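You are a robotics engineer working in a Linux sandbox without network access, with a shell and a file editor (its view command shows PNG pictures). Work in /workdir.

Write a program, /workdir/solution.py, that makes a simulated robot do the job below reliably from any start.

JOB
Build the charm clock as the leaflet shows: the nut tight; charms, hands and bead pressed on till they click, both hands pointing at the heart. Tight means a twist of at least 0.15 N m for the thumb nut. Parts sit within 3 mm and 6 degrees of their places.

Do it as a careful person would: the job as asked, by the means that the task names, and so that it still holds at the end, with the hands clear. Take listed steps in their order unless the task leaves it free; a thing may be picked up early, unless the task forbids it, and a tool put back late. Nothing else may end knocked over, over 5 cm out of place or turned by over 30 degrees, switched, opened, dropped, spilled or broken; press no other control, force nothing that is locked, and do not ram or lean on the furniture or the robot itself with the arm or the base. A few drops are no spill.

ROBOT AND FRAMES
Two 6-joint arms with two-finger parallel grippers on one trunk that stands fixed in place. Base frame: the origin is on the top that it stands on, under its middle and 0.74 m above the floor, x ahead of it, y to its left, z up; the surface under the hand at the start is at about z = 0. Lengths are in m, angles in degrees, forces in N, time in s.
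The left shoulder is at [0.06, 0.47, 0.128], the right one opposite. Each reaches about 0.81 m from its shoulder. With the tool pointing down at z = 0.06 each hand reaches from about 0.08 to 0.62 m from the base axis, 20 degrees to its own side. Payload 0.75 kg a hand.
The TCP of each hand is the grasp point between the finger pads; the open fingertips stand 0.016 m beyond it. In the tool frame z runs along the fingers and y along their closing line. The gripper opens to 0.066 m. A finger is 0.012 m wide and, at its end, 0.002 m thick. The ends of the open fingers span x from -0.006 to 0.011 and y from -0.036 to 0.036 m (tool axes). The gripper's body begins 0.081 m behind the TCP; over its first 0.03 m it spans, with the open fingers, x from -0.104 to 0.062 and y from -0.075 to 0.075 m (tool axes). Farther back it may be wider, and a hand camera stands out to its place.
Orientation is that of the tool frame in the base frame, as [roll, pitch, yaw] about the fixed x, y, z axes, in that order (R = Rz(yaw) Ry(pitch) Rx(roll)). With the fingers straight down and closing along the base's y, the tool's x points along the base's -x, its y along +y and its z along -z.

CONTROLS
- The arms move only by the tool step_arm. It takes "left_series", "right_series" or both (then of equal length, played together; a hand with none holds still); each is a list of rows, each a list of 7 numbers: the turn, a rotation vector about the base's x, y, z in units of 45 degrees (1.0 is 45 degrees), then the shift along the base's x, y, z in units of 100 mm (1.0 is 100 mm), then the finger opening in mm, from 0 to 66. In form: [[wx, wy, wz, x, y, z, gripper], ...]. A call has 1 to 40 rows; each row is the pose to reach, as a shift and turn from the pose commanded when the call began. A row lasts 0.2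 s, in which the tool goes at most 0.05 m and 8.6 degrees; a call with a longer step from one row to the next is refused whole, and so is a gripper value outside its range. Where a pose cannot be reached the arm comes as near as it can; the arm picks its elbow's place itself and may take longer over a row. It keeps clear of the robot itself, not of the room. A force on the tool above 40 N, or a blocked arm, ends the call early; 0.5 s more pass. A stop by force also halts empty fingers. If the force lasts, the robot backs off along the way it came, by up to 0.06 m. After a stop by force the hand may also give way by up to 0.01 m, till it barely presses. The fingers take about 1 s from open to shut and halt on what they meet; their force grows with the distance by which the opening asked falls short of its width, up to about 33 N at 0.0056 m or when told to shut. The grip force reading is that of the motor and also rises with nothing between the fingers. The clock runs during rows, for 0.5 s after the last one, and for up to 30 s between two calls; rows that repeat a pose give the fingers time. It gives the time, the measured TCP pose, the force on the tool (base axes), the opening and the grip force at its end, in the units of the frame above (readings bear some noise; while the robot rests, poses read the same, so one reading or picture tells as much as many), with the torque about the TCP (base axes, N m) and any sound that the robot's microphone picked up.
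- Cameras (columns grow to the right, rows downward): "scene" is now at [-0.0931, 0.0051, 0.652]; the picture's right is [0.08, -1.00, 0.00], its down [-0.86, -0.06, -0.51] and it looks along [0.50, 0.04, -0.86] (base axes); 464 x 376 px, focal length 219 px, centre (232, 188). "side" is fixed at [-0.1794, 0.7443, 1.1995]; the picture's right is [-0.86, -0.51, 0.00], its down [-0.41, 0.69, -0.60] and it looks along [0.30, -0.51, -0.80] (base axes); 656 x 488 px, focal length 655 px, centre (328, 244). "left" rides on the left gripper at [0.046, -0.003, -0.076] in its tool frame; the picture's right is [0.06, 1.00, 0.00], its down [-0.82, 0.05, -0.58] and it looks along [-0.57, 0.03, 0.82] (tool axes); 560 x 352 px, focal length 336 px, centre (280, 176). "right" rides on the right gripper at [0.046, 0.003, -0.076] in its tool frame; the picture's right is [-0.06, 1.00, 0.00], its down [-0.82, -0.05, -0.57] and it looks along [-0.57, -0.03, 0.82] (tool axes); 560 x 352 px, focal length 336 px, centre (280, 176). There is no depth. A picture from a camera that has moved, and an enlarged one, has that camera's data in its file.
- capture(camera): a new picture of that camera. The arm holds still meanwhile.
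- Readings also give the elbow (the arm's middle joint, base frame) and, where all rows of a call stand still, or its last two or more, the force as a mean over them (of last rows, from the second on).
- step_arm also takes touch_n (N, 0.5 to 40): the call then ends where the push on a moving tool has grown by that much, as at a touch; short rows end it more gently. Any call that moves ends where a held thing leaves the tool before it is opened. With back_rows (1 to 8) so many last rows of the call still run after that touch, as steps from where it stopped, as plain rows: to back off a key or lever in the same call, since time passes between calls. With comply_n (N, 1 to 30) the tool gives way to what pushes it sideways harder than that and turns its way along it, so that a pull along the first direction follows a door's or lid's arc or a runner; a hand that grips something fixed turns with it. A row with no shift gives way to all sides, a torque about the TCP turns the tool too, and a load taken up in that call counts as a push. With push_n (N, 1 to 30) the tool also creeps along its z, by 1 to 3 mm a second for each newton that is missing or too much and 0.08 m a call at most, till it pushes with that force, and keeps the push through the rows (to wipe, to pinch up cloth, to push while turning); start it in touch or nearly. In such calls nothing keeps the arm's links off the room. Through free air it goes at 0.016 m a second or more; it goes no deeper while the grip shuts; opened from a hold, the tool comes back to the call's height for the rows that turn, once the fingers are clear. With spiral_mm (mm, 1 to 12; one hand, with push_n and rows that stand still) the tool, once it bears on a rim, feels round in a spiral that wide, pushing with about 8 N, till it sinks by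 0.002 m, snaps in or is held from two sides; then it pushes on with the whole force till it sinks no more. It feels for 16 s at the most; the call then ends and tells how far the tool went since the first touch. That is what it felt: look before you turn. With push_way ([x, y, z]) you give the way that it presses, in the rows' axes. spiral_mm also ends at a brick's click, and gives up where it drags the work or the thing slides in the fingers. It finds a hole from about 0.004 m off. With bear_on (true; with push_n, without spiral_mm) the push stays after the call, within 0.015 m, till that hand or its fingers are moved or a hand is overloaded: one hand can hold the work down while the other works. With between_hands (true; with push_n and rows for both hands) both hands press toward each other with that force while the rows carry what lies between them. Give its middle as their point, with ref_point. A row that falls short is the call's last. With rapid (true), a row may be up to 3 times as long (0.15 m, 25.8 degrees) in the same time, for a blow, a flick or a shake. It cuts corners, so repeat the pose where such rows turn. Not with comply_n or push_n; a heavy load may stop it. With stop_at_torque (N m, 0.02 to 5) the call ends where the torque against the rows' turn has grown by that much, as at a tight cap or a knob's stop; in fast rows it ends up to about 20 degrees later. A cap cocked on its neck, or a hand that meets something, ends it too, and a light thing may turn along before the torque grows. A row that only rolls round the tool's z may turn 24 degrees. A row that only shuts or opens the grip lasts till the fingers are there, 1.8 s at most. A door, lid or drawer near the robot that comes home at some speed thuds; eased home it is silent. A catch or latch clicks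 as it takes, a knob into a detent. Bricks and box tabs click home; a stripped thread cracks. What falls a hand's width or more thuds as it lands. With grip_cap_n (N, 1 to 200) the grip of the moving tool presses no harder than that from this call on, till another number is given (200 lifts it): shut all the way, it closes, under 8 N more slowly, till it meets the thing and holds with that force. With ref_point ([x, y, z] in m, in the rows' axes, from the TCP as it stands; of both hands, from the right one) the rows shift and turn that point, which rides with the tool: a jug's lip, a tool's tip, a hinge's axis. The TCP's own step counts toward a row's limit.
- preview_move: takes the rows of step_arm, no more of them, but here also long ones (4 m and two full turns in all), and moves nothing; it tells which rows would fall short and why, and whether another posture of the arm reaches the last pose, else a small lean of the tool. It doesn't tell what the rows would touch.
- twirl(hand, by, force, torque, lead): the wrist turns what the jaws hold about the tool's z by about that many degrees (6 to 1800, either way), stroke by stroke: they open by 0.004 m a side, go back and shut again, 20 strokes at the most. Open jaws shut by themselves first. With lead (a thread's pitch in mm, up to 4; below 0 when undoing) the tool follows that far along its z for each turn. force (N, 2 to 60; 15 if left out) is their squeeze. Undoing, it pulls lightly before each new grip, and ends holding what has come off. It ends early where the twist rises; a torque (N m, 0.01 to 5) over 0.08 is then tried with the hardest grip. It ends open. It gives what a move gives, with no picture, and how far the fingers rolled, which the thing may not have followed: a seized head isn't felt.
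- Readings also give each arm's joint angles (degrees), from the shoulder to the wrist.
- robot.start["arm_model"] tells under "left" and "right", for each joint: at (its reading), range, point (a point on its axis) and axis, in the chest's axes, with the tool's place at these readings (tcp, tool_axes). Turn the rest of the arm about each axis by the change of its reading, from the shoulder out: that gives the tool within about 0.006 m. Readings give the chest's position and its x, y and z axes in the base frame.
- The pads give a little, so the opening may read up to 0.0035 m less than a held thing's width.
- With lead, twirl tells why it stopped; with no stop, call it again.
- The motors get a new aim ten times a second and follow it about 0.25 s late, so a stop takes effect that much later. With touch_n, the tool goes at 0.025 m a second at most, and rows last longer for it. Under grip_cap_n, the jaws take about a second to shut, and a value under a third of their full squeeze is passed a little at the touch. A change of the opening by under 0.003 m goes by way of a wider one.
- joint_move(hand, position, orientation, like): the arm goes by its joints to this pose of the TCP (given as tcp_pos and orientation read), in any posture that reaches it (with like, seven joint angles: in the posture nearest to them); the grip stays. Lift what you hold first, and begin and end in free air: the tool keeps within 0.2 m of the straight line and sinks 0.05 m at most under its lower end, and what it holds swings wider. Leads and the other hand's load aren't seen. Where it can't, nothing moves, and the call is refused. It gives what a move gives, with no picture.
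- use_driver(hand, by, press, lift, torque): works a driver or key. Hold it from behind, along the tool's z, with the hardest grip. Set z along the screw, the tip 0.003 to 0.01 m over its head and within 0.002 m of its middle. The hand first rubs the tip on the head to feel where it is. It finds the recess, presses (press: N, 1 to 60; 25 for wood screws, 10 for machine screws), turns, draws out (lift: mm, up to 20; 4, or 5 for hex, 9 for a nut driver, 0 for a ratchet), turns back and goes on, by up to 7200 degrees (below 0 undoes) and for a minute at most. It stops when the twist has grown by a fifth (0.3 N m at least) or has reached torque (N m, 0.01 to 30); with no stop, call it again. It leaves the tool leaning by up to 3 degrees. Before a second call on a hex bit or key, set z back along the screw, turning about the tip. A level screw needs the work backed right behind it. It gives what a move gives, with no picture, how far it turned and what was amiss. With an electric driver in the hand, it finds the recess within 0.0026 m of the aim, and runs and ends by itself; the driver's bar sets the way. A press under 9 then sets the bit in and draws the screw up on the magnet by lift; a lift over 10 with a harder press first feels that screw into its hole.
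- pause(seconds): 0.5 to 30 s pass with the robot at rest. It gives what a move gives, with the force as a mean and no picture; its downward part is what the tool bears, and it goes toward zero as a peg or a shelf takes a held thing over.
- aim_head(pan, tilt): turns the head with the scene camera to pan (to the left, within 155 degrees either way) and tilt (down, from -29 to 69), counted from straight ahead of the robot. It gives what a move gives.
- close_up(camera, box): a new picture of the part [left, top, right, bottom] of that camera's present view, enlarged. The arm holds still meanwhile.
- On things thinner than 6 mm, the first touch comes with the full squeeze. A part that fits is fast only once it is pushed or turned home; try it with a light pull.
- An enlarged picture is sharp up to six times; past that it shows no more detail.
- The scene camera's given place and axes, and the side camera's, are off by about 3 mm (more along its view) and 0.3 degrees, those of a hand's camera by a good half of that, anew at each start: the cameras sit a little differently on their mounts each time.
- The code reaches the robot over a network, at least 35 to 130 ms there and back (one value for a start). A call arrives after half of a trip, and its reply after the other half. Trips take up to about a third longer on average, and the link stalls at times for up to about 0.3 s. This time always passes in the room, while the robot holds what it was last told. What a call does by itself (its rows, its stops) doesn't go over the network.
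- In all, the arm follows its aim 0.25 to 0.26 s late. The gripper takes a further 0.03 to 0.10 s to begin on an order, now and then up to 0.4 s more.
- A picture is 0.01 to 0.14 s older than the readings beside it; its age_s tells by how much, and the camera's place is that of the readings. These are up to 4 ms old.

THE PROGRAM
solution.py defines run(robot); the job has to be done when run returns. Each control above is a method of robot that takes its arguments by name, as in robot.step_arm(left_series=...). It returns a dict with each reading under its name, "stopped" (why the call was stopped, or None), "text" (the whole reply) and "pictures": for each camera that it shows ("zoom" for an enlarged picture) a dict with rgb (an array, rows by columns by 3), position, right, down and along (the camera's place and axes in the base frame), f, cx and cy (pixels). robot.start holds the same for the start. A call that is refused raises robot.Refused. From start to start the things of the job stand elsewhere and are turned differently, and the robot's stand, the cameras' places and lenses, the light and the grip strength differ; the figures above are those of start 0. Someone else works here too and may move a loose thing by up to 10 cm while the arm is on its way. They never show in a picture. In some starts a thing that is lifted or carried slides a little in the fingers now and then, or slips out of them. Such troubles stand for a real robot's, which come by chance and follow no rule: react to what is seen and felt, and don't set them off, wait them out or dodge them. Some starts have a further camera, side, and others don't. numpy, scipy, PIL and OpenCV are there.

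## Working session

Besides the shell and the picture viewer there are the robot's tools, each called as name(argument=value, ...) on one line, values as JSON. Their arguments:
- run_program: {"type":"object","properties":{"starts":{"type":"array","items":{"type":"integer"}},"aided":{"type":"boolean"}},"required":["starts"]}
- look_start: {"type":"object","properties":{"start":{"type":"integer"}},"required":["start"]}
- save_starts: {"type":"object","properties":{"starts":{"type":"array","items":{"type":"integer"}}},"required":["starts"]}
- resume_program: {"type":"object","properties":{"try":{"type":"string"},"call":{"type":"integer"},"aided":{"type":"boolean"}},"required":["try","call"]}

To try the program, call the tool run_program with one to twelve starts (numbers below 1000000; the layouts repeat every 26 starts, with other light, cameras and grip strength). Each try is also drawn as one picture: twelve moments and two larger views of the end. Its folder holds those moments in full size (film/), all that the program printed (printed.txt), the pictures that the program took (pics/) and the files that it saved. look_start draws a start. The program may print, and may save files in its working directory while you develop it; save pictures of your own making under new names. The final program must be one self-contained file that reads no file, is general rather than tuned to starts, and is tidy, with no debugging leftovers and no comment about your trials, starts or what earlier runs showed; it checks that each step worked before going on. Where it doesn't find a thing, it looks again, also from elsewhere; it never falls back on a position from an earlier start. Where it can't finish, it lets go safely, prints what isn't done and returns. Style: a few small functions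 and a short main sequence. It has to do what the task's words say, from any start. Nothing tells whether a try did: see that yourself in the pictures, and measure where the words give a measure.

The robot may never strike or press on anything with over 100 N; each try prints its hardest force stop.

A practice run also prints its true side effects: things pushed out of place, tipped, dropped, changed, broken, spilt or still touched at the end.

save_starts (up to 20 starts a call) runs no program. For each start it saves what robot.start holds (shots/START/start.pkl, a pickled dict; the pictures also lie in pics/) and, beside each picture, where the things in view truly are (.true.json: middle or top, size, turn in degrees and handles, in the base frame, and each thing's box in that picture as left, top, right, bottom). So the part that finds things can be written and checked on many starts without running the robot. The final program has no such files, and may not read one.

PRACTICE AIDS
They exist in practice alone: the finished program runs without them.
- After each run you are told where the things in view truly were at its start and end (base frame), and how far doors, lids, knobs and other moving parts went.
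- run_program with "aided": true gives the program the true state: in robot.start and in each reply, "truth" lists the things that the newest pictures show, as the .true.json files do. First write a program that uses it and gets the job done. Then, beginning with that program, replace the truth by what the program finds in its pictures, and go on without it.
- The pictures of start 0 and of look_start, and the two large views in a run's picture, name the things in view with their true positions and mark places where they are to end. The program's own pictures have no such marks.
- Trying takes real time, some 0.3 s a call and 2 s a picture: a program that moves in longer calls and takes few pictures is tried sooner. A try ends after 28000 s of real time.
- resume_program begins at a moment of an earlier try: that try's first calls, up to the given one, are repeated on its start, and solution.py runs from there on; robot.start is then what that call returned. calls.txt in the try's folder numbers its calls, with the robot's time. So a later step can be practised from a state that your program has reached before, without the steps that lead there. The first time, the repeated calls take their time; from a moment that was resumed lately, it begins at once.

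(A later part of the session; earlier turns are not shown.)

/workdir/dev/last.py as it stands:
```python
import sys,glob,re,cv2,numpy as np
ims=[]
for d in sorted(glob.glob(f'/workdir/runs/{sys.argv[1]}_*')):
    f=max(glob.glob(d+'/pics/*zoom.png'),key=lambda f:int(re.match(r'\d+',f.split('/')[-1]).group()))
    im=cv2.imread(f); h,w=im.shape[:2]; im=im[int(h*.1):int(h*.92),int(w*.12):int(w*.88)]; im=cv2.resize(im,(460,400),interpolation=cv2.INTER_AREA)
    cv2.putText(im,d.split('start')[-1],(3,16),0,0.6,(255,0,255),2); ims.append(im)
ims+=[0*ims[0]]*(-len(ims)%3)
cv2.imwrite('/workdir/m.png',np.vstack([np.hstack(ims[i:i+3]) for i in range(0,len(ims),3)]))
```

View /workdir/m.png

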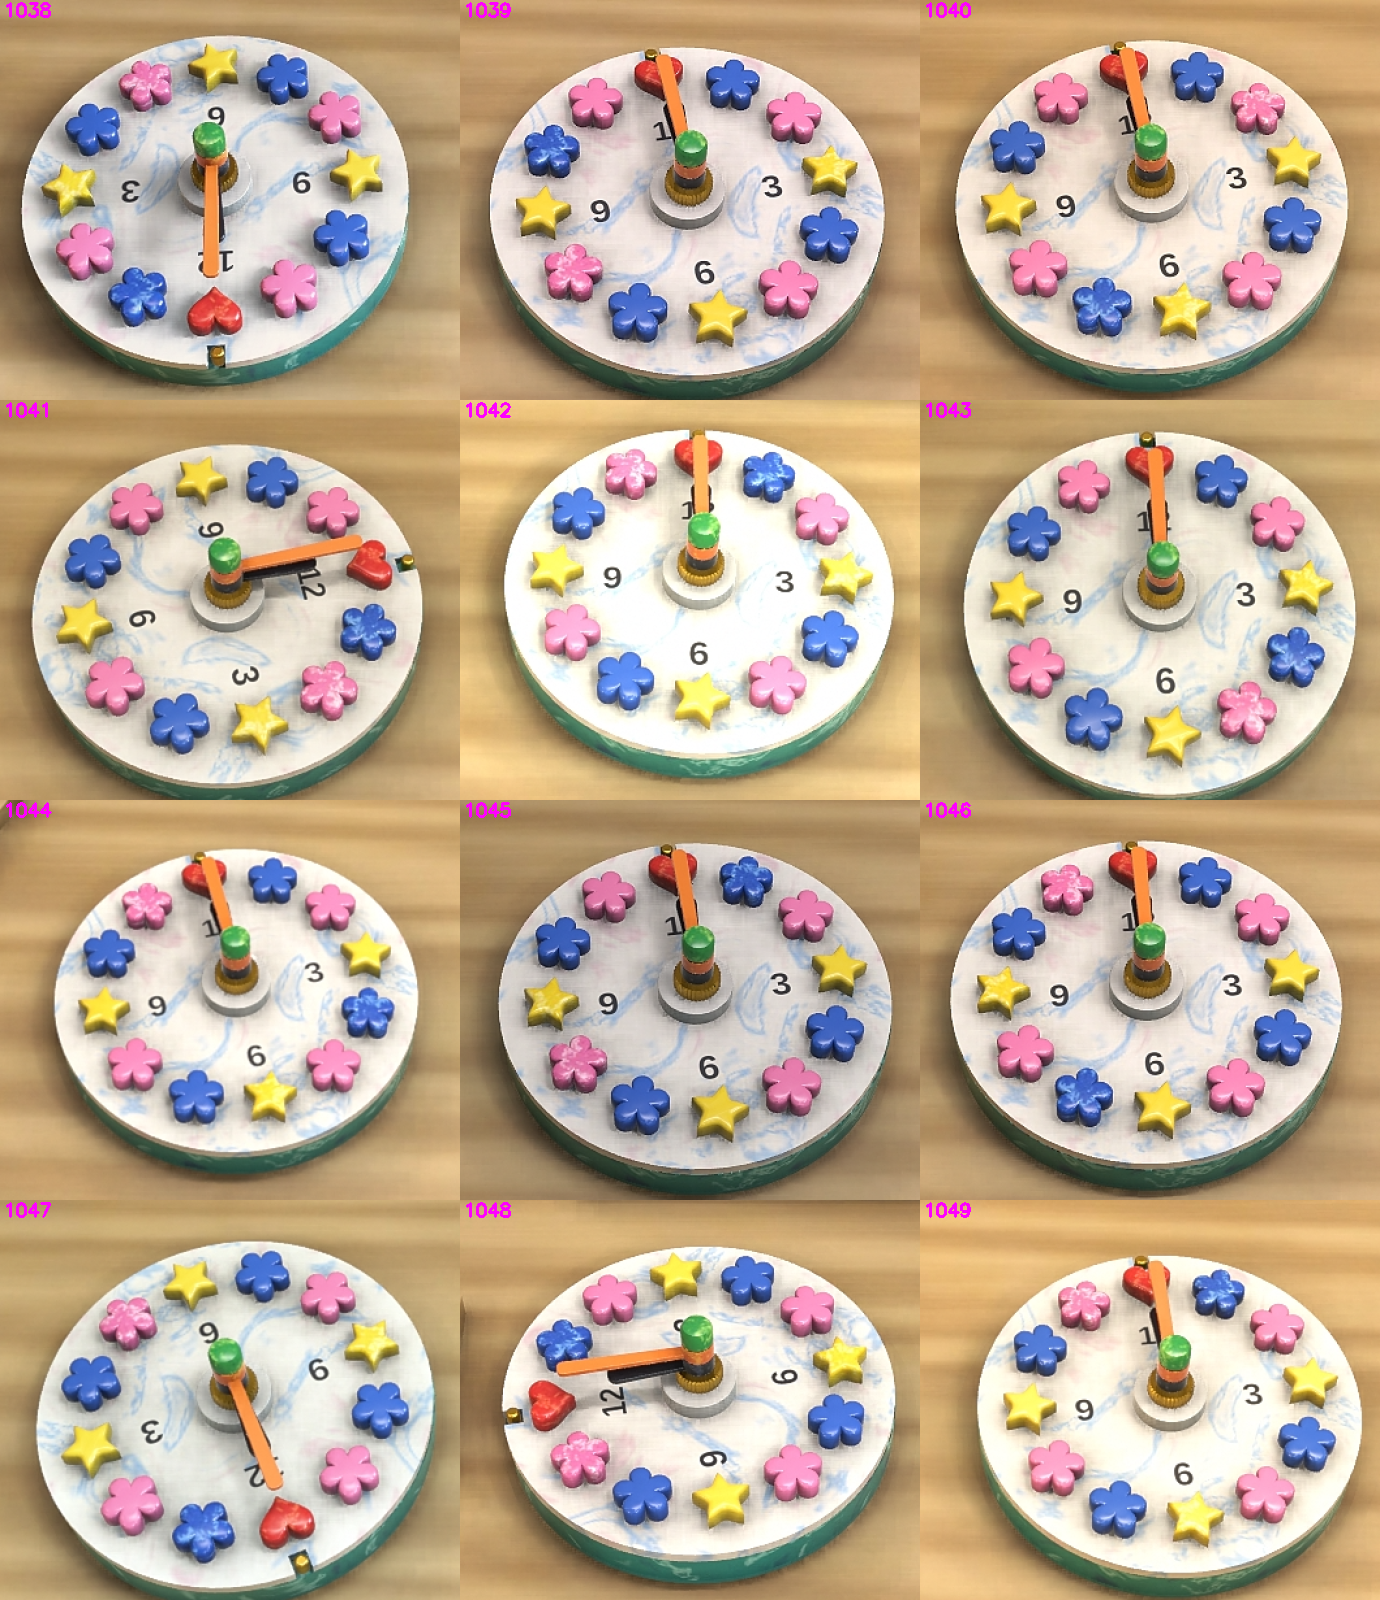

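View /workdir/m2.png

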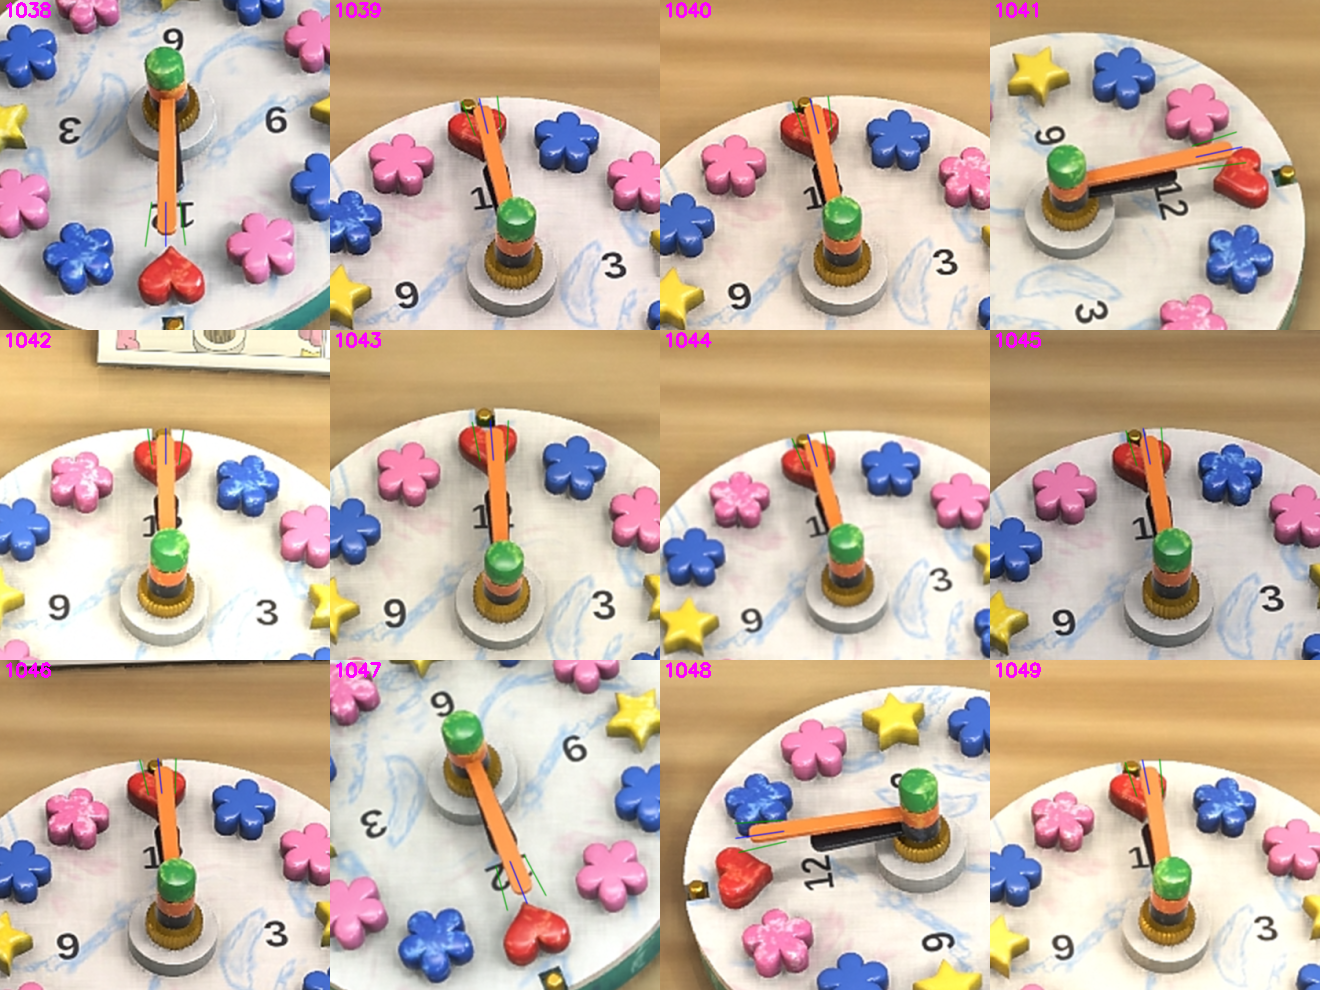

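run_program(starts=[1050,1051,1052,1053,1054,1055,1056,1057,1058,1059,1060,1061])

```text
start 1050: the program ran to its end; ended at 664 s after 705 calls; force stops 0; side effects: none; picture: runs/066_start1050/film.png
truly, at the start (base frame, m): clock case middle [0.236, -0.007, 0.037], turned -16.0 degrees; clock dial middle [0.5, 0.275, 0.021], turned 55.0 degrees; thumb nut middle [0.407, 0.289, 0.005], turned -147.0 degrees; flower charm middle [0.303, -0.219, 0.006], turned 92.0 degrees; star charm middle [0.222, -0.263, 0.006], turned -75.0 degrees; flower charm middle [0.146, -0.328, 0.006], turned -118.0 degrees; heart charm middle [0.24, -0.346, 0.006], turned 77.0 degrees; flower charm middle [0.423, -0.108, 0.006], turned -76.0 degrees; flower charm middle [0.362, -0.197, 0.006], turned 142.0 degrees; star charm middle [0.381, -0.306, 0.006], turned 15.0 degrees; flower charm middle [0.344, -0.378, 0.006], turned 112.0 degrees; flower charm middle [0.52, -0.083, 0.006], turned 13.0 degrees; star charm middle [0.492, -0.213, 0.006], turned -109.0 degrees; flower charm middle [0.418, -0.244, 0.006], turned 102.0 degrees; flower charm middle [0.323, -0.285, 0.006], turned 80.0 degrees; hour hand middle [0.179, 0.176, 0.005], turned -23.0 degrees
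truly, at the end (base frame, m): clock case middle [0.228, 0.004, 0.037], turned -9.0 degrees; clock dial middle [0.229, 0.004, 0.032], turned -8.0 degrees; thumb nut middle [0.228, 0.004, 0.044], turned 151.0 degrees; flower charm middle [0.183, -0.053, 0.036], turned 136.0 degrees; star charm middle [0.156, 0.014, 0.036], turned -81.0 degrees; flower charm middle [0.201, 0.073, 0.036], turned -152.0 degrees; heart charm middle [0.239, 0.078, 0.036], turned -9.0 degrees; flower charm middle [0.298, 0.031, 0.036], turned -81.0 degrees; flower charm middle [0.286, -0.041, 0.036], turned 135.0 degrees; star charm middle [0.219, -0.067, 0.036], turned 64.0 degrees; flower charm middle [0.256, -0.064, 0.036], turned 136.0 degrees; flower charm middle [0.171, 0.051, 0.036], turned 64.0 degrees; star charm middle [0.302, -0.007, 0.036], turned -80.0 degrees; flower charm middle [0.274, 0.063, 0.036], turned 135.0 degrees; flower charm middle [0.16, -0.022, 0.036], turned 136.0 degrees; hour hand middle [0.231, 0.023, 0.055], turned -8.0 degrees
dial: the dial is not where it was
The clock is built.

start 1051: the program ran to its end; ended at 736 s after 704 calls; force stops 0; side effects: none; picture: runs/066_start1051/film.png
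truly, at the start (base frame, m): clock case middle [0.335, -0.003, 0.037], turned -100.0 degrees; clock dial middle [0.244, 0.305, 0.014], turned -24.0 degrees; thumb nut middle [0.517, -0.105, 0.005], turned -151.0 degrees; flower charm middle [0.15, -0.087, 0.006], turned 84.0 degrees; star charm middle [0.27, -0.238, 0.006], turned 151.0 degrees; flower charm middle [0.163, -0.229, 0.006], turned 158.0 degrees; heart charm middle [0.209, -0.456, 0.006], turned -172.0 degrees; flower charm middle [0.312, -0.154, 0.006], turned -89.0 degrees; flower charm middle [0.214, -0.163, 0.006], turned -9.0 degrees; star charm middle [0.346, -0.343, 0.006], turned -111.0 degrees; flower charm middle [0.402, -0.471, 0.006], turned 149.0 degrees; flower charm middle [0.466, -0.248, 0.006], turned 74.0 degrees; star charm middle [0.566, -0.262, 0.006], turned 57.0 degrees; flower charm middle [0.406, -0.302, 0.006], turned -134.0 degrees; flower charm middle [0.45, -0.383, 0.006], turned 37.0 degrees; hour hand middle [0.214, 0.158, 0.005], turned 24.0 degrees
truly, at the end (base frame, m): clock case middle [0.321, -0.009, 0.037], turned -88.0 degrees; clock dial middle [0.321, -0.009, 0.032], turned -89.0 degrees; thumb nut middle [0.321, -0.009, 0.044], turned -155.0 degrees; flower charm middle [0.356, 0.056, 0.036], turned 127.0 degrees; star charm middle [0.246, -0.012, 0.036], turned -160.0 degrees; flower charm middle [0.384, 0.03, 0.036], turned 128.0 degrees; heart charm middle [0.395, -0.008, 0.036], turned -89.0 degrees; flower charm middle [0.258, -0.049, 0.036], turned -88.0 degrees; flower charm middle [0.387, -0.045, 0.036], turned -17.0 degrees; star charm middle [0.323, -0.085, 0.036], turned -88.0 degrees; flower charm middle [0.359, -0.073, 0.036], turned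 -160.0 degrees; flower charm middle [0.256, 0.027, 0.036], turned 128.0 degrees; star charm middle [0.32, 0.066, 0.036], turned 56.0 degrees; flower charm middle [0.286, -0.075, 0.036], turned -88.0 degrees; flower charm middle [0.282, 0.055, 0.036], turned 128.0 degrees; hour hand middle [0.34, -0.009, 0.055], turned -89.0 degrees
dial: the dial did not go down the spindle
The clock is built.

start 1052: the program ran to its end; ended at 859 s after 940 calls; force stops 0; side effects: none; picture: runs/066_start1052/film.png
truly, at the start (base frame, m): clock case middle [0.326, 0.03, 0.037], turned -85.0 degrees; clock dial middle [0.184, 0.283, 0.021], turned -3.0 degrees; thumb nut middle [0.409, 0.191, 0.005], turned -55.0 degrees; flower charm middle [0.112, 0.007, 0.006], turned 110.0 degrees; star charm middle [0.151, -0.209, 0.006], turned -102.0 degrees; flower charm middle [0.034, -0.227, 0.006], turned -73.0 degrees; heart charm middle [0.268, -0.346, 0.006], turned -29.0 degrees; flower charm middle [0.306, -0.128, 0.006], turned 87.0 degrees; flower charm middle [0.383, -0.216, 0.006], turned -39.0 degrees; star charm middle [0.254, -0.29, 0.006], turned -73.0 degrees; flower charm middle [0.175, -0.361, 0.006], turned 76.0 degrees; flower charm middle [0.3, -0.199, 0.006], turned 100.0 degrees; star charm middle [0.429, -0.133, 0.006], turned -141.0 degrees; flower charm middle [0.384, -0.287, 0.006], turned 53.0 degrees; flower charm middle [0.288, -0.455, 0.006], turned -86.0 degrees; centre bead middle [0.345, -0.17, 0.006], turned -119.0 degrees
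truly, at the end (base frame, m): clock case middle [0.321, 0.037, 0.037], turned -75.0 degrees; clock dial middle [0.321, 0.038, 0.032], turned -76.0 degrees; thumb nut middle [0.321, 0.037, 0.044], turned 94.0 degrees; flower charm middle [0.391, 0.018, 0.036], turned 140.0 degrees; star charm middle [0.303, 0.108, 0.036], turned -76.0 degrees; flower charm middle [0.27, 0.09, 0.036], turned -77.0 degrees; heart charm middle [0.393, 0.056, 0.036], turned -76.0 degrees; flower charm middle [0.372, -0.015, 0.036], turned 67.0 degrees; flower charm middle [0.25, 0.058, 0.036], turned -4.0 degrees; star charm middle [0.339, -0.035, 0.036], turned -76.0 degrees; flower charm middle [0.373, 0.09, 0.036], turned 139.0 degrees; flower charm middle [0.34, 0.109, 0.036], turned 140.0 degrees; star charm middle [0.248, 0.019, 0.036], turned -149.0 degrees; flower charm middle [0.301, -0.033, 0.036], turned 68.0 degrees; flower charm middle [0.268, -0.014, 0.036], turned -4.0 degrees; hour hand middle [0.34, 0.042, 0.055], turned -77.0 degrees
nut: the nut slipped out
nut: the nut met no thread and has to be turned over
nut: the nut is not where it was
pink flower at 11: the fingers did not get around the pink flower
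The clock is built.

start 1053: the program ran to its end; ended at 618 s after 717 calls; force stops 0; side effects: none; picture: runs/066_start1053/film.png
truly, at the start (base frame, m): clock case middle [0.228, 0.03, 0.037], turned 88.0 degrees; clock dial middle [0.225, 0.336, 0.016], turned 1.0 degrees; thumb nut middle [0.051, 0.29, 0.005], turned 136.0 degrees; flower charm middle [0.118, -0.217, 0.006], turned -78.0 degrees; star charm middle [0.153, -0.159, 0.006], turned 146.0 degrees; flower charm middle [0.209, -0.27, 0.006], turned -89.0 degrees; heart charm middle [0.239, -0.385, 0.006], turned -119.0 degrees; flower charm middle [0.254, -0.135, 0.006], turned -40.0 degrees; flower charm middle [0.269, -0.211, 0.006], turned -53.0 degrees; star charm middle [0.264, -0.285, 0.006], turned -3.0 degrees; flower charm middle [0.349, -0.332, 0.006], turned 164.0 degrees; flower charm middle [0.378, -0.072, 0.006], turned -138.0 degrees; star charm middle [0.327, -0.183, 0.006], turned -178.0 degrees; flower charm middle [0.404, -0.252, 0.006], turned -146.0 degrees; flower charm middle [0.18, -0.406, 0.006], turned -172.0 degrees; hour hand middle [0.221, 0.209, 0.005], turned -35.0 degrees
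truly, at the end (base frame, m): clock case middle [0.22, 0.047, 0.037], turned 94.0 degrees; clock dial middle [0.22, 0.048, 0.032], turned 94.0 degrees; thumb nut middle [0.22, 0.047, 0.044], turned 151.0 degrees; flower charm middle [0.189, -0.02, 0.036], turned -49.0 degrees; star charm middle [0.213, 0.122, 0.036], turned 165.0 degrees; flower charm middle [0.282, 0.089, 0.036], turned -49.0 degrees; heart charm middle [0.147, 0.042, 0.036], turned 94.0 degrees; flower charm middle [0.179, 0.108, 0.036], turned -50.0 degrees; flower charm middle [0.288, 0.015, 0.036], turned -50.0 degrees; star charm middle [0.296, 0.054, 0.036], turned 22.0 degrees; flower charm middle [0.261, -0.013, 0.036], turned 166.0 degrees; flower charm middle [0.153, 0.079, 0.036], turned -121.0 degrees; star charm middle [0.225, -0.026, 0.036], turned 166.0 degrees; flower charm middle [0.252, 0.114, 0.036], turned -121.0 degrees; flower charm middle [0.159, 0.007, 0.036], turned 94.0 degrees; hour hand middle [0.201, 0.046, 0.055], turned 92.0 degrees
hour hand: the hour hand popped off again
The clock is built.

start 1054: the program ran to its end; ended at 628 s after 692 calls; force stops 0; side effects: none; picture: runs/066_start1054/film.png
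truly, at the start (base frame, m): clock case middle [0.256, 0.005, 0.037], turned -98.0 degrees; clock dial middle [0.127, 0.287, 0.014], turned -176.0 degrees; thumb nut middle [0.403, 0.013, 0.005], turned 147.0 degrees; flower charm middle [0.159, -0.194, 0.006], turned 98.0 degrees; star charm middle [0.053, -0.126, 0.006], turned 137.0 degrees; flower charm middle [0.219, -0.326, 0.006], turned 161.0 degrees; heart charm middle [0.154, -0.299, 0.006], turned 116.0 degrees; flower charm middle [0.12, -0.137, 0.006], turned -87.0 degrees; flower charm middle [0.225, -0.246, 0.006], turned -53.0 degrees; star charm middle [0.167, -0.247, 0.006], turned -1.0 degrees; flower charm middle [0.286, -0.441, 0.006], turned -134.0 degrees; flower charm middle [0.333, -0.171, 0.006], turned 77.0 degrees; star charm middle [0.305, -0.229, 0.006], turned 92.0 degrees; flower charm middle [0.327, -0.285, 0.006], turned -83.0 degrees; flower charm middle [0.442, -0.35, 0.006], turned 57.0 degrees; hour hand middle [0.1, 0.146, 0.005], turned -35.0 degrees
truly, at the end (base frame, m): clock case middle [0.25, 0.003, 0.037], turned -90.0 degrees; clock dial middle [0.25, 0.004, 0.032], turned -90.0 degrees; thumb nut middle [0.25, 0.003, 0.044], turned 131.0 degrees; flower charm middle [0.186, 0.041, 0.036], turned 126.0 degrees; star charm middle [0.176, 0.004, 0.036], turned 126.0 degrees; flower charm middle [0.186, -0.034, 0.036], turned -162.0 degrees; heart charm middle [0.324, 0.004, 0.036], turned -90.0 degrees; flower charm middle [0.213, 0.067, 0.036], turned -90.0 degrees; flower charm middle [0.316, -0.034, 0.036], turned -18.0 degrees; star charm middle [0.252, 0.077, 0.036], turned -18.0 degrees; flower charm middle [0.288, -0.061, 0.036], turned -89.0 degrees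; flower charm middle [0.213, -0.06, 0.036], turned 126.0 degrees; star charm middle [0.25, -0.069, 0.036], turned 126.0 degrees; flower charm middle [0.288, 0.067, 0.036], turned -18.0 degrees; flower charm middle [0.315, 0.041, 0.036], turned 54.0 degrees; hour hand middle [0.269, 0.003, 0.055], turned -90.0 degrees
The clock is built.

start 1055: the program ran to its end; ended at 581 s after 648 calls; force stops 0; side effects: none; picture: runs/066_start1055/film.png
truly, at the start (base frame, m): clock case middle [0.336, -0.042, 0.037], turned -94.0 degrees; clock dial middle [0.204, 0.269, 0.013], turned 28.0 degrees; thumb nut middle [0.473, 0.129, 0.005], turned -68.0 degrees; flower charm middle [0.285, -0.234, 0.006], turned 114.0 degrees; star charm middle [0.205, -0.259, 0.006], turned 53.0 degrees; flower charm middle [0.337, -0.333, 0.006], turned -155.0 degrees; heart charm middle [0.308, -0.45, 0.006], turned -137.0 degrees; flower charm middle [0.414, -0.22, 0.006], turned -104.0 degrees; flower charm middle [0.355, -0.26, 0.006], turned -33.0 degrees; star charm middle [0.229, -0.2, 0.006], turned -6.0 degrees; flower charm middle [0.417, -0.49, 0.006], turned -7.0 degrees; flower charm middle [0.484, -0.078, 0.006], turned 74.0 degrees; star charm middle [0.416, -0.273, 0.006], turned 140.0 degrees; flower charm middle [0.476, -0.417, 0.006], turned -178.0 degrees; flower charm middle [0.461, -0.343, 0.006], turned -92.0 degrees; hour hand middle [0.154, 0.115, 0.005], turned 39.0 degrees
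truly, at the end (base frame, m): clock case middle [0.33, -0.05, 0.037], turned -85.0 degrees; clock dial middle [0.33, -0.05, 0.032], turned -85.0 degrees; thumb nut middle [0.33, -0.05, 0.044], turned -95.0 degrees; flower charm middle [0.298, -0.116, 0.036], turned 131.0 degrees; star charm middle [0.257, -0.055, 0.036], turned 59.0 degrees; flower charm middle [0.39, -0.008, 0.036], turned -157.0 degrees; heart charm middle [0.404, -0.044, 0.036], turned -85.0 degrees; flower charm middle [0.372, -0.112, 0.036], turned -84.0 degrees; flower charm middle [0.398, -0.082, 0.036], turned -14.0 degrees; star charm middle [0.338, -0.124, 0.036], turned -14.0 degrees; flower charm middle [0.27, -0.091, 0.036], turned 59.0 degrees; flower charm middle [0.362, 0.018, 0.036], turned 58.0 degrees; star charm middle [0.323, 0.023, 0.036], turned -157.0 degrees; flower charm middle [0.263, -0.019, 0.036], turned -85.0 degrees; flower charm middle [0.289, 0.011, 0.036], turned -13.0 degrees; hour hand middle [0.349, -0.049, 0.055], turned -86.0 degrees
The clock is built.

start 1056: the program ran to its end; ended at 637 s after 674 calls; force stops 0; side effects: none; picture: runs/066_start1056/film.png
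truly, at the start (base frame, m): clock case middle [0.308, -0.083, 0.037], turned -95.0 degrees; clock dial middle [0.222, 0.274, 0.014], turned 82.0 degrees; thumb nut middle [0.139, -0.026, 0.005], turned 23.0 degrees; flower charm middle [0.156, -0.256, 0.006], turned -3.0 degrees; star charm middle [0.11, -0.186, 0.006], turned -168.0 degrees; flower charm middle [0.219, -0.387, 0.006], turned -3.0 degrees; heart charm middle [0.037, -0.32, 0.006], turned -76.0 degrees; flower charm middle [0.301, -0.25, 0.006], turned 121.0 degrees; flower charm middle [0.319, -0.318, 0.006], turned -104.0 degrees; star charm middle [0.313, -0.395, 0.006], turned 37.0 degrees; flower charm middle [0.41, -0.445, 0.006], turned -71.0 degrees; flower charm middle [0.362, -0.26, 0.006], turned 98.0 degrees; star charm middle [0.417, -0.266, 0.006], turned 165.0 degrees; flower charm middle [0.404, -0.354, 0.006], turned 67.0 degrees; flower charm middle [0.389, -0.526, 0.006], turned -144.0 degrees; hour hand middle [0.12, 0.074, 0.005], turned 3.0 degrees
truly, at the end (base frame, m): clock case middle [0.302, -0.093, 0.037], turned -98.0 degrees; clock dial middle [0.303, -0.093, 0.032], turned -98.0 degrees; thumb nut middle [0.302, -0.093, 0.044], turned -15.0 degrees; flower charm middle [0.362, -0.139, 0.036], turned -26.0 degrees; star charm middle [0.228, -0.083, 0.036], turned -170.0 degrees; flower charm middle [0.235, -0.121, 0.036], turned 47.0 degrees; heart charm middle [0.376, -0.103, 0.036], turned -99.0 degrees; flower charm middle [0.274, -0.024, 0.036], turned 118.0 degrees; flower charm middle [0.348, -0.036, 0.036], turned -98.0 degrees; star charm middle [0.314, -0.019, 0.036], turned 46.0 degrees; flower charm middle [0.332, -0.162, 0.036], turned -26.0 degrees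; flower charm middle [0.257, -0.151, 0.036], turned 118.0 degrees; star charm middle [0.291, -0.167, 0.036], turned -170.0 degrees; flower charm middle [0.244, -0.047, 0.036], turned 118.0 degrees; flower charm middle [0.371, -0.066, 0.036], turned -98.0 degrees; hour hand middle [0.321, -0.096, 0.055], turned -98.0 degrees
hour hand: the hour hand has turned between the fingers
The clock is built.

start 1057: the program ran to its end; ended at 654 s after 658 calls; force stops 0; side effects: none; picture: runs/066_start1057/film.png
truly, at the start (base frame, m): clock case middle [0.366, -0.049, 0.037], turned -88.0 degrees; clock dial middle [0.391, 0.29, 0.024], turned -115.0 degrees; thumb nut middle [0.189, 0.231, 0.005], turned -48.0 degrees; flower charm middle [0.147, -0.127, 0.006], turned 136.0 degrees; star charm middle [0.359, -0.317, 0.006], turned -59.0 degrees; flower charm middle [0.081, -0.255, 0.006], turned 160.0 degrees; heart charm middle [0.257, -0.244, 0.006], turned 28.0 degrees; flower charm middle [0.371, -0.255, 0.006], turned 2.0 degrees; flower charm middle [0.231, -0.122, 0.006], turned -88.0 degrees; star charm middle [0.18, -0.244, 0.006], turned 84.0 degrees; flower charm middle [0.208, -0.439, 0.006], turned -174.0 degrees; flower charm middle [0.407, -0.197, 0.006], turned 143.0 degrees; star charm middle [0.437, -0.259, 0.006], turned -162.0 degrees; flower charm middle [0.49, -0.33, 0.006], turned -129.0 degrees; flower charm middle [0.418, -0.374, 0.006], turned 76.0 degrees; hour hand middle [0.239, 0.108, 0.005], turned -37.0 degrees
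truly, at the end (base frame, m): clock case middle [0.363, -0.055, 0.037], turned -89.0 degrees; clock dial middle [0.363, -0.055, 0.032], turned -89.0 degrees; thumb nut middle [0.363, -0.055, 0.044], turned -62.0 degrees; flower charm middle [0.297, -0.019, 0.036], turned 127.0 degrees; star charm middle [0.29, -0.057, 0.036], turned -16.0 degrees; flower charm middle [0.401, -0.117, 0.036], turned 128.0 degrees; heart charm middle [0.437, -0.053, 0.036], turned -89.0 degrees; flower charm middle [0.325, 0.009, 0.036], turned 56.0 degrees; flower charm middle [0.327, -0.121, 0.036], turned -88.0 degrees; star charm middle [0.365, -0.128, 0.036], turned 55.0 degrees; flower charm middle [0.426, -0.016, 0.036], turned 128.0 degrees; flower charm middle [0.398, 0.011, 0.036], turned 128.0 degrees; star charm middle [0.36, 0.019, 0.036], turned -160.0 degrees; flower charm middle [0.428, -0.091, 0.036], turned -88.0 degrees; flower charm middle [0.299, -0.093, 0.036], turned 128.0 degrees; hour hand middle [0.382, -0.054, 0.055], turned -88.0 degrees
heart at 12: the heart is not where it was
The clock is built.

start 1058: the program ran to its end; ended at 1059 s after 1085 calls; force stops 0; side effects: none; picture: runs/066_start1058/film.png
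truly, at the start (base frame, m): clock case middle [0.183, 0.202, 0.037], turned -154.0 degrees; clock dial middle [0.297, 0.591, 0.016], turned -169.0 degrees; thumb nut middle [0.43, 0.29, 0.005], turned 151.0 degrees; flower charm middle [0.197, 0.006, 0.006], turned -127.0 degrees; star charm middle [0.226, -0.049, 0.006], turned -87.0 degrees; flower charm middle [0.116, -0.078, 0.006], turned -53.0 degrees; heart charm middle [0.26, -0.18, 0.006], turned 26.0 degrees; flower charm middle [0.455, 0.1, 0.006], turned 16.0 degrees; flower charm middle [0.328, -0.008, 0.006], turned -49.0 degrees; star charm middle [0.272, 0.015, 0.006], turned 8.0 degrees; flower charm middle [0.337, -0.142, 0.006], turned 12.0 degrees; flower charm middle [0.389, 0.108, 0.006], turned 143.0 degrees; star charm middle [0.423, -0.071, 0.006], turned 73.0 degrees; flower charm middle [0.5, -0.142, 0.006], turned 159.0 degrees; flower charm middle [0.574, -0.227, 0.006], turned -163.0 degrees; hour hand middle [0.379, 0.297, 0.005], turned -16.0 degrees
truly, at the end (base frame, m): clock case middle [0.154, 0.264, 0.037], turned -141.0 degrees; clock dial middle [0.154, 0.264, 0.032], turned -141.0 degrees; thumb nut middle [0.154, 0.264, 0.044], turned 104.0 degrees; flower charm middle [0.164, 0.191, 0.036], turned -141.0 degrees; star charm middle [0.108, 0.321, 0.036], turned -69.0 degrees; flower charm middle [0.085, 0.29, 0.036], turned -69.0 degrees; heart charm middle [0.2, 0.207, 0.036], turned -141.0 degrees; flower charm middle [0.128, 0.196, 0.036], turned 4.0 degrees; flower charm middle [0.143, 0.337, 0.036], turned -69.0 degrees; star charm middle [0.098, 0.218, 0.036], turned 3.0 degrees; flower charm middle [0.181, 0.334, 0.036], turned 75.0 degrees; flower charm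 middle [0.081, 0.254, 0.036], turned 76.0 degrees; star charm middle [0.212, 0.312, 0.036], turned 76.0 degrees; flower charm middle [0.227, 0.275, 0.036], turned -68.0 degrees; flower charm middle [0.223, 0.237, 0.036], turned -69.0 degrees; hour hand middle [0.166, 0.249, 0.055], turned -141.0 degrees
star at 9: the star at 9 popped off again
star at 9: the star at 9 popped off again
blue flower at 4: the blue flower at 4 popped off again
blue flower at 4: the blue flower at 4 popped off again
blue flower at 10: the blue flower at 10 popped off again
hour hand: the hour hand popped off again
hour hand: the hour hand was 10 degrees askew
minute hand: no good grip on the minute hand was found
The clock is built.

start 1059: the program ran to its end; ended at 877 s after 1180 calls; force stops 0; side effects: none; picture: runs/066_start1059/film.png
truly, at the start (base frame, m): clock case middle [0.268, 0.018, 0.037], turned -91.0 degrees; clock dial middle [0.349, 0.412, 0.016], turned -168.0 degrees; thumb nut middle [0.273, 0.15, 0.005], turned -176.0 degrees; flower charm middle [0.117, 0.005, 0.006], turned 66.0 degrees; star charm middle [0.158, -0.139, 0.006], turned 103.0 degrees; flower charm middle [0.105, -0.26, 0.006], turned -151.0 degrees; heart charm middle [0.051, -0.285, 0.006], turned -48.0 degrees; flower charm middle [0.228, -0.124, 0.006], turned 88.0 degrees; flower charm middle [0.229, -0.186, 0.006], turned -33.0 degrees; star charm middle [0.373, -0.255, 0.006], turned 43.0 degrees; flower charm middle [0.086, -0.344, 0.006], turned -62.0 degrees; flower charm middle [0.305, -0.165, 0.006], turned 72.0 degrees; star charm middle [0.388, -0.129, 0.006], turned 144.0 degrees; flower charm middle [0.293, -0.266, 0.006], turned -161.0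 degrees; flower charm middle [0.342, -0.356, 0.006], turned -175.0 degrees; hour hand middle [0.2, 0.194, 0.005], turned -32.0 degrees
truly, at the end (base frame, m): clock case middle [0.26, 0.019, 0.037], turned -87.0 degrees; clock dial middle [0.26, 0.02, 0.032], turned -87.0 degrees; thumb nut middle [0.26, 0.019, 0.044], turned 158.0 degrees; flower charm middle [0.228, -0.045, 0.036], turned 57.0 degrees; star charm middle [0.186, 0.017, 0.036], turned 130.0 degrees; flower charm middle [0.3, -0.042, 0.036], turned -159.0 degrees; heart charm middle [0.334, 0.024, 0.036], turned -87.0 degrees; flower charm middle [0.198, -0.02, 0.036], turned 130.0 degrees; flower charm middle [0.195, 0.053, 0.036], turned -15.0 degrees; star charm middle [0.265, -0.053, 0.036], turned 57.0 degrees; flower charm middle [0.322, 0.06, 0.036], turned -159.0 degrees; flower charm middle [0.294, 0.087, 0.036], turned 57.0 degrees; star charm middle [0.255, 0.093, 0.036], turned -159.0 degrees; flower charm middle [0.326, -0.014, 0.036], turned -159.0 degrees; flower charm middle [0.219, 0.081, 0.036], turned -159.0 degrees; hour hand middle [0.279, 0.02, 0.055], turned -87.0 degrees
blue flower at 1: the blue flower at 1 popped off again
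pink flower at 2: the pink flower is not where it was
pink flower at 11: the pink flower is out of reach
bead: the bead did not click
The clock is built.

start 1060: the program ran to its end; ended at 819 s after 819 calls; force stops 0; side effects: none; picture: runs/066_start1060/film.png
truly, at the start (base frame, m): clock case middle [0.395, -0.015, 0.037], turned -91.0 degrees; clock dial middle [0.314, 0.274, 0.022], turned 122.0 degrees; thumb nut middle [0.47, 0.358, 0.005], turned 85.0 degrees; flower charm middle [0.245, -0.223, 0.006], turned 105.0 degrees; star charm middle [0.19, -0.19, 0.006], turned -53.0 degrees; flower charm middle [0.146, -0.302, 0.006], turned 58.0 degrees; heart charm middle [0.288, -0.311, 0.006], turned 91.0 degrees; flower charm middle [0.361, -0.176, 0.006], turned -12.0 degrees; flower charm middle [0.242, -0.128, 0.006], turned 55.0 degrees; star charm middle [0.334, -0.333, 0.006], turned 10.0 degrees; flower charm middle [0.22, -0.305, 0.006], turned 176.0 degrees; flower charm middle [0.45, -0.158, 0.006], turned -143.0 degrees; star charm middle [0.4, -0.268, 0.006], turned 167.0 degrees; flower charm middle [0.514, -0.201, 0.006], turned -138.0 degrees; flower charm middle [0.523, -0.279, 0.006], turned -4.0 degrees; hour hand middle [0.257, 0.086, 0.005], turned 29.0 degrees
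truly, at the end (base frame, m): clock case middle [0.389, -0.077, 0.037], turned -82.0 degrees; clock dial middle [0.389, -0.078, 0.032], turned -81.0 degrees; thumb nut middle [0.389, -0.077, 0.044], turned 16.0 degrees; flower charm middle [0.362, -0.146, 0.036], turned 135.0 degrees; star charm middle [0.401, -0.152, 0.036], turned -81.0 degrees; flower charm middle [0.436, -0.134, 0.036], turned 63.0 degrees; heart charm middle [0.462, -0.066, 0.036], turned -82.0 degrees; flower charm middle [0.447, -0.031, 0.036], turned -9.0 degrees; flower charm middle [0.458, -0.103, 0.036], turned 63.0 degrees; star charm middle [0.377, -0.003, 0.036], turned 64.0 degrees; flower charm middle [0.33, -0.125, 0.036], turned -152.0 degrees; flower charm middle [0.414, -0.009, 0.036], turned -153.0 degrees; star charm middle [0.314, -0.09, 0.036], turned -153.0 degrees; flower charm middle [0.319, -0.052, 0.036], turned -154.0 degrees; flower charm middle [0.341, -0.02, 0.036], turned 135.0 degrees; hour hand middle [0.407, -0.074, 0.055], turned -82.0 degrees
star at 9: the star at 9 did not click
pink flower at 5: the pink flower slipped out
The clock is built.

start 1061: the program ran to its end; ended at 602 s after 617 calls; force stops 0; side effects: none; picture: runs/066_start1061/film.png
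truly, at the start (base frame, m): clock case middle [0.199, 0.022, 0.037], turned 62.0 degrees; clock dial middle [0.483, 0.37, 0.018], turned 35.0 degrees; thumb nut middle [0.252, -0.243, 0.005], turned 104.0 degrees; flower charm middle [0.262, -0.18, 0.006], turned 111.0 degrees; star charm middle [0.294, -0.338, 0.006], turned 52.0 degrees; flower charm middle [0.192, -0.294, 0.006], turned 170.0 degrees; heart charm middle [0.418, -0.363, 0.006], turned 25.0 degrees; flower charm middle [0.403, -0.113, 0.006], turned -78.0 degrees; flower charm middle [0.331, -0.263, 0.006], turned -12.0 degrees; star charm middle [0.351, -0.347, 0.006], turned 4.0 degrees; flower charm middle [0.387, -0.422, 0.006], turned 8.0 degrees; flower charm middle [0.467, -0.188, 0.006], turned -81.0 degrees; star charm middle [0.411, -0.207, 0.006], turned 170.0 degrees; flower charm middle [0.408, -0.261, 0.006], turned -138.0 degrees; flower charm middle [0.463, -0.48, 0.006], turned 151.0 degrees; hour hand middle [0.225, 0.208, 0.005], turned 28.0 degrees
truly, at the end (base frame, m): clock case middle [0.196, 0.013, 0.037], turned 65.0 degrees; clock dial middle [0.196, 0.013, 0.032], turned 65.0 degrees; thumb nut middle [0.196, 0.013, 0.044], turned 121.0 degrees; flower charm middle [0.153, 0.075, 0.036], turned 137.0 degrees; star charm middle [0.165, -0.052, 0.036], turned 64.0 degrees; flower charm middle [0.201, -0.061, 0.036], turned -151.0 degrees; heart charm middle [0.129, 0.045, 0.036], turned 65.0 degrees; flower charm middle [0.123, 0.007, 0.036], turned -8.0 degrees; flower charm middle [0.239, -0.048, 0.036], turned -8.0 degrees; star charm middle [0.264, -0.017, 0.036], turned 65.0 degrees; flower charm middle [0.19, 0.088, 0.036], turned 65.0 degrees; flower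 charm middle [0.136, -0.029, 0.036], turned -7.0 degrees; star charm middle [0.226, 0.08, 0.036], turned -151.0 degrees; flower charm middle [0.257, 0.055, 0.036], turned -79.0 degrees; flower charm middle [0.269, 0.019, 0.036], turned -152.0 degrees; hour hand middle [0.179, 0.021, 0.055], turned 65.0 degrees
The clock is built.
```

```bash
cd /workdir; python3 dev/last.py 066; python3 dev/measure.py 066
```

```text
start1050 dial 0.95 | minute yaw  -0.3 (cover 0.23) | bead dz -0.3 mm (1.00)
start1051 dial 0.95 | minute yaw  -0.4 (cover 0.22) | bead dz  1.3 mm (0.97)
start1052 dial 0.96 | minute yaw  -0.2 (cover 0.23) | bead dz  1.3 mm (0.99)
start1053 dial 0.96 | minute yaw   0.8 (cover 0.22) | bead dz  0.3 mm (1.00)
start1054 dial 0.95 | minute yaw  -0.7 (cover 0.22) | bead dz -0.2 mm (0.99)
start1055 dial 0.95 | minute yaw  -1.1 (cover 0.23) | bead dz  0.8 mm (1.00)
start1056 dial 0.96 | minute yaw  -1.3 (cover 0.23) | bead dz  0.6 mm (0.99)
start1057 dial 0.96 | minute yaw   0.2 (cover 0.23) | bead dz  0.5 mm (0.97)
start1058 dial 0.98 | minute yaw  -0.0 (cover 0.25) | bead dz  0.3 mm (1.00)
start1059 dial 0.96 | minute yaw  -0.9 (cover 0.23) | bead dz  0.8 mm (1.00)
start1060 dial 0.96 | minute yaw   0.2 (cover 0.24) | bead dz  0.5 mm (0.92)
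start1061 dial 0.96 | minute yaw   0.1 (cover 0.19) | bead dz  0.8 mm (1.00)
```

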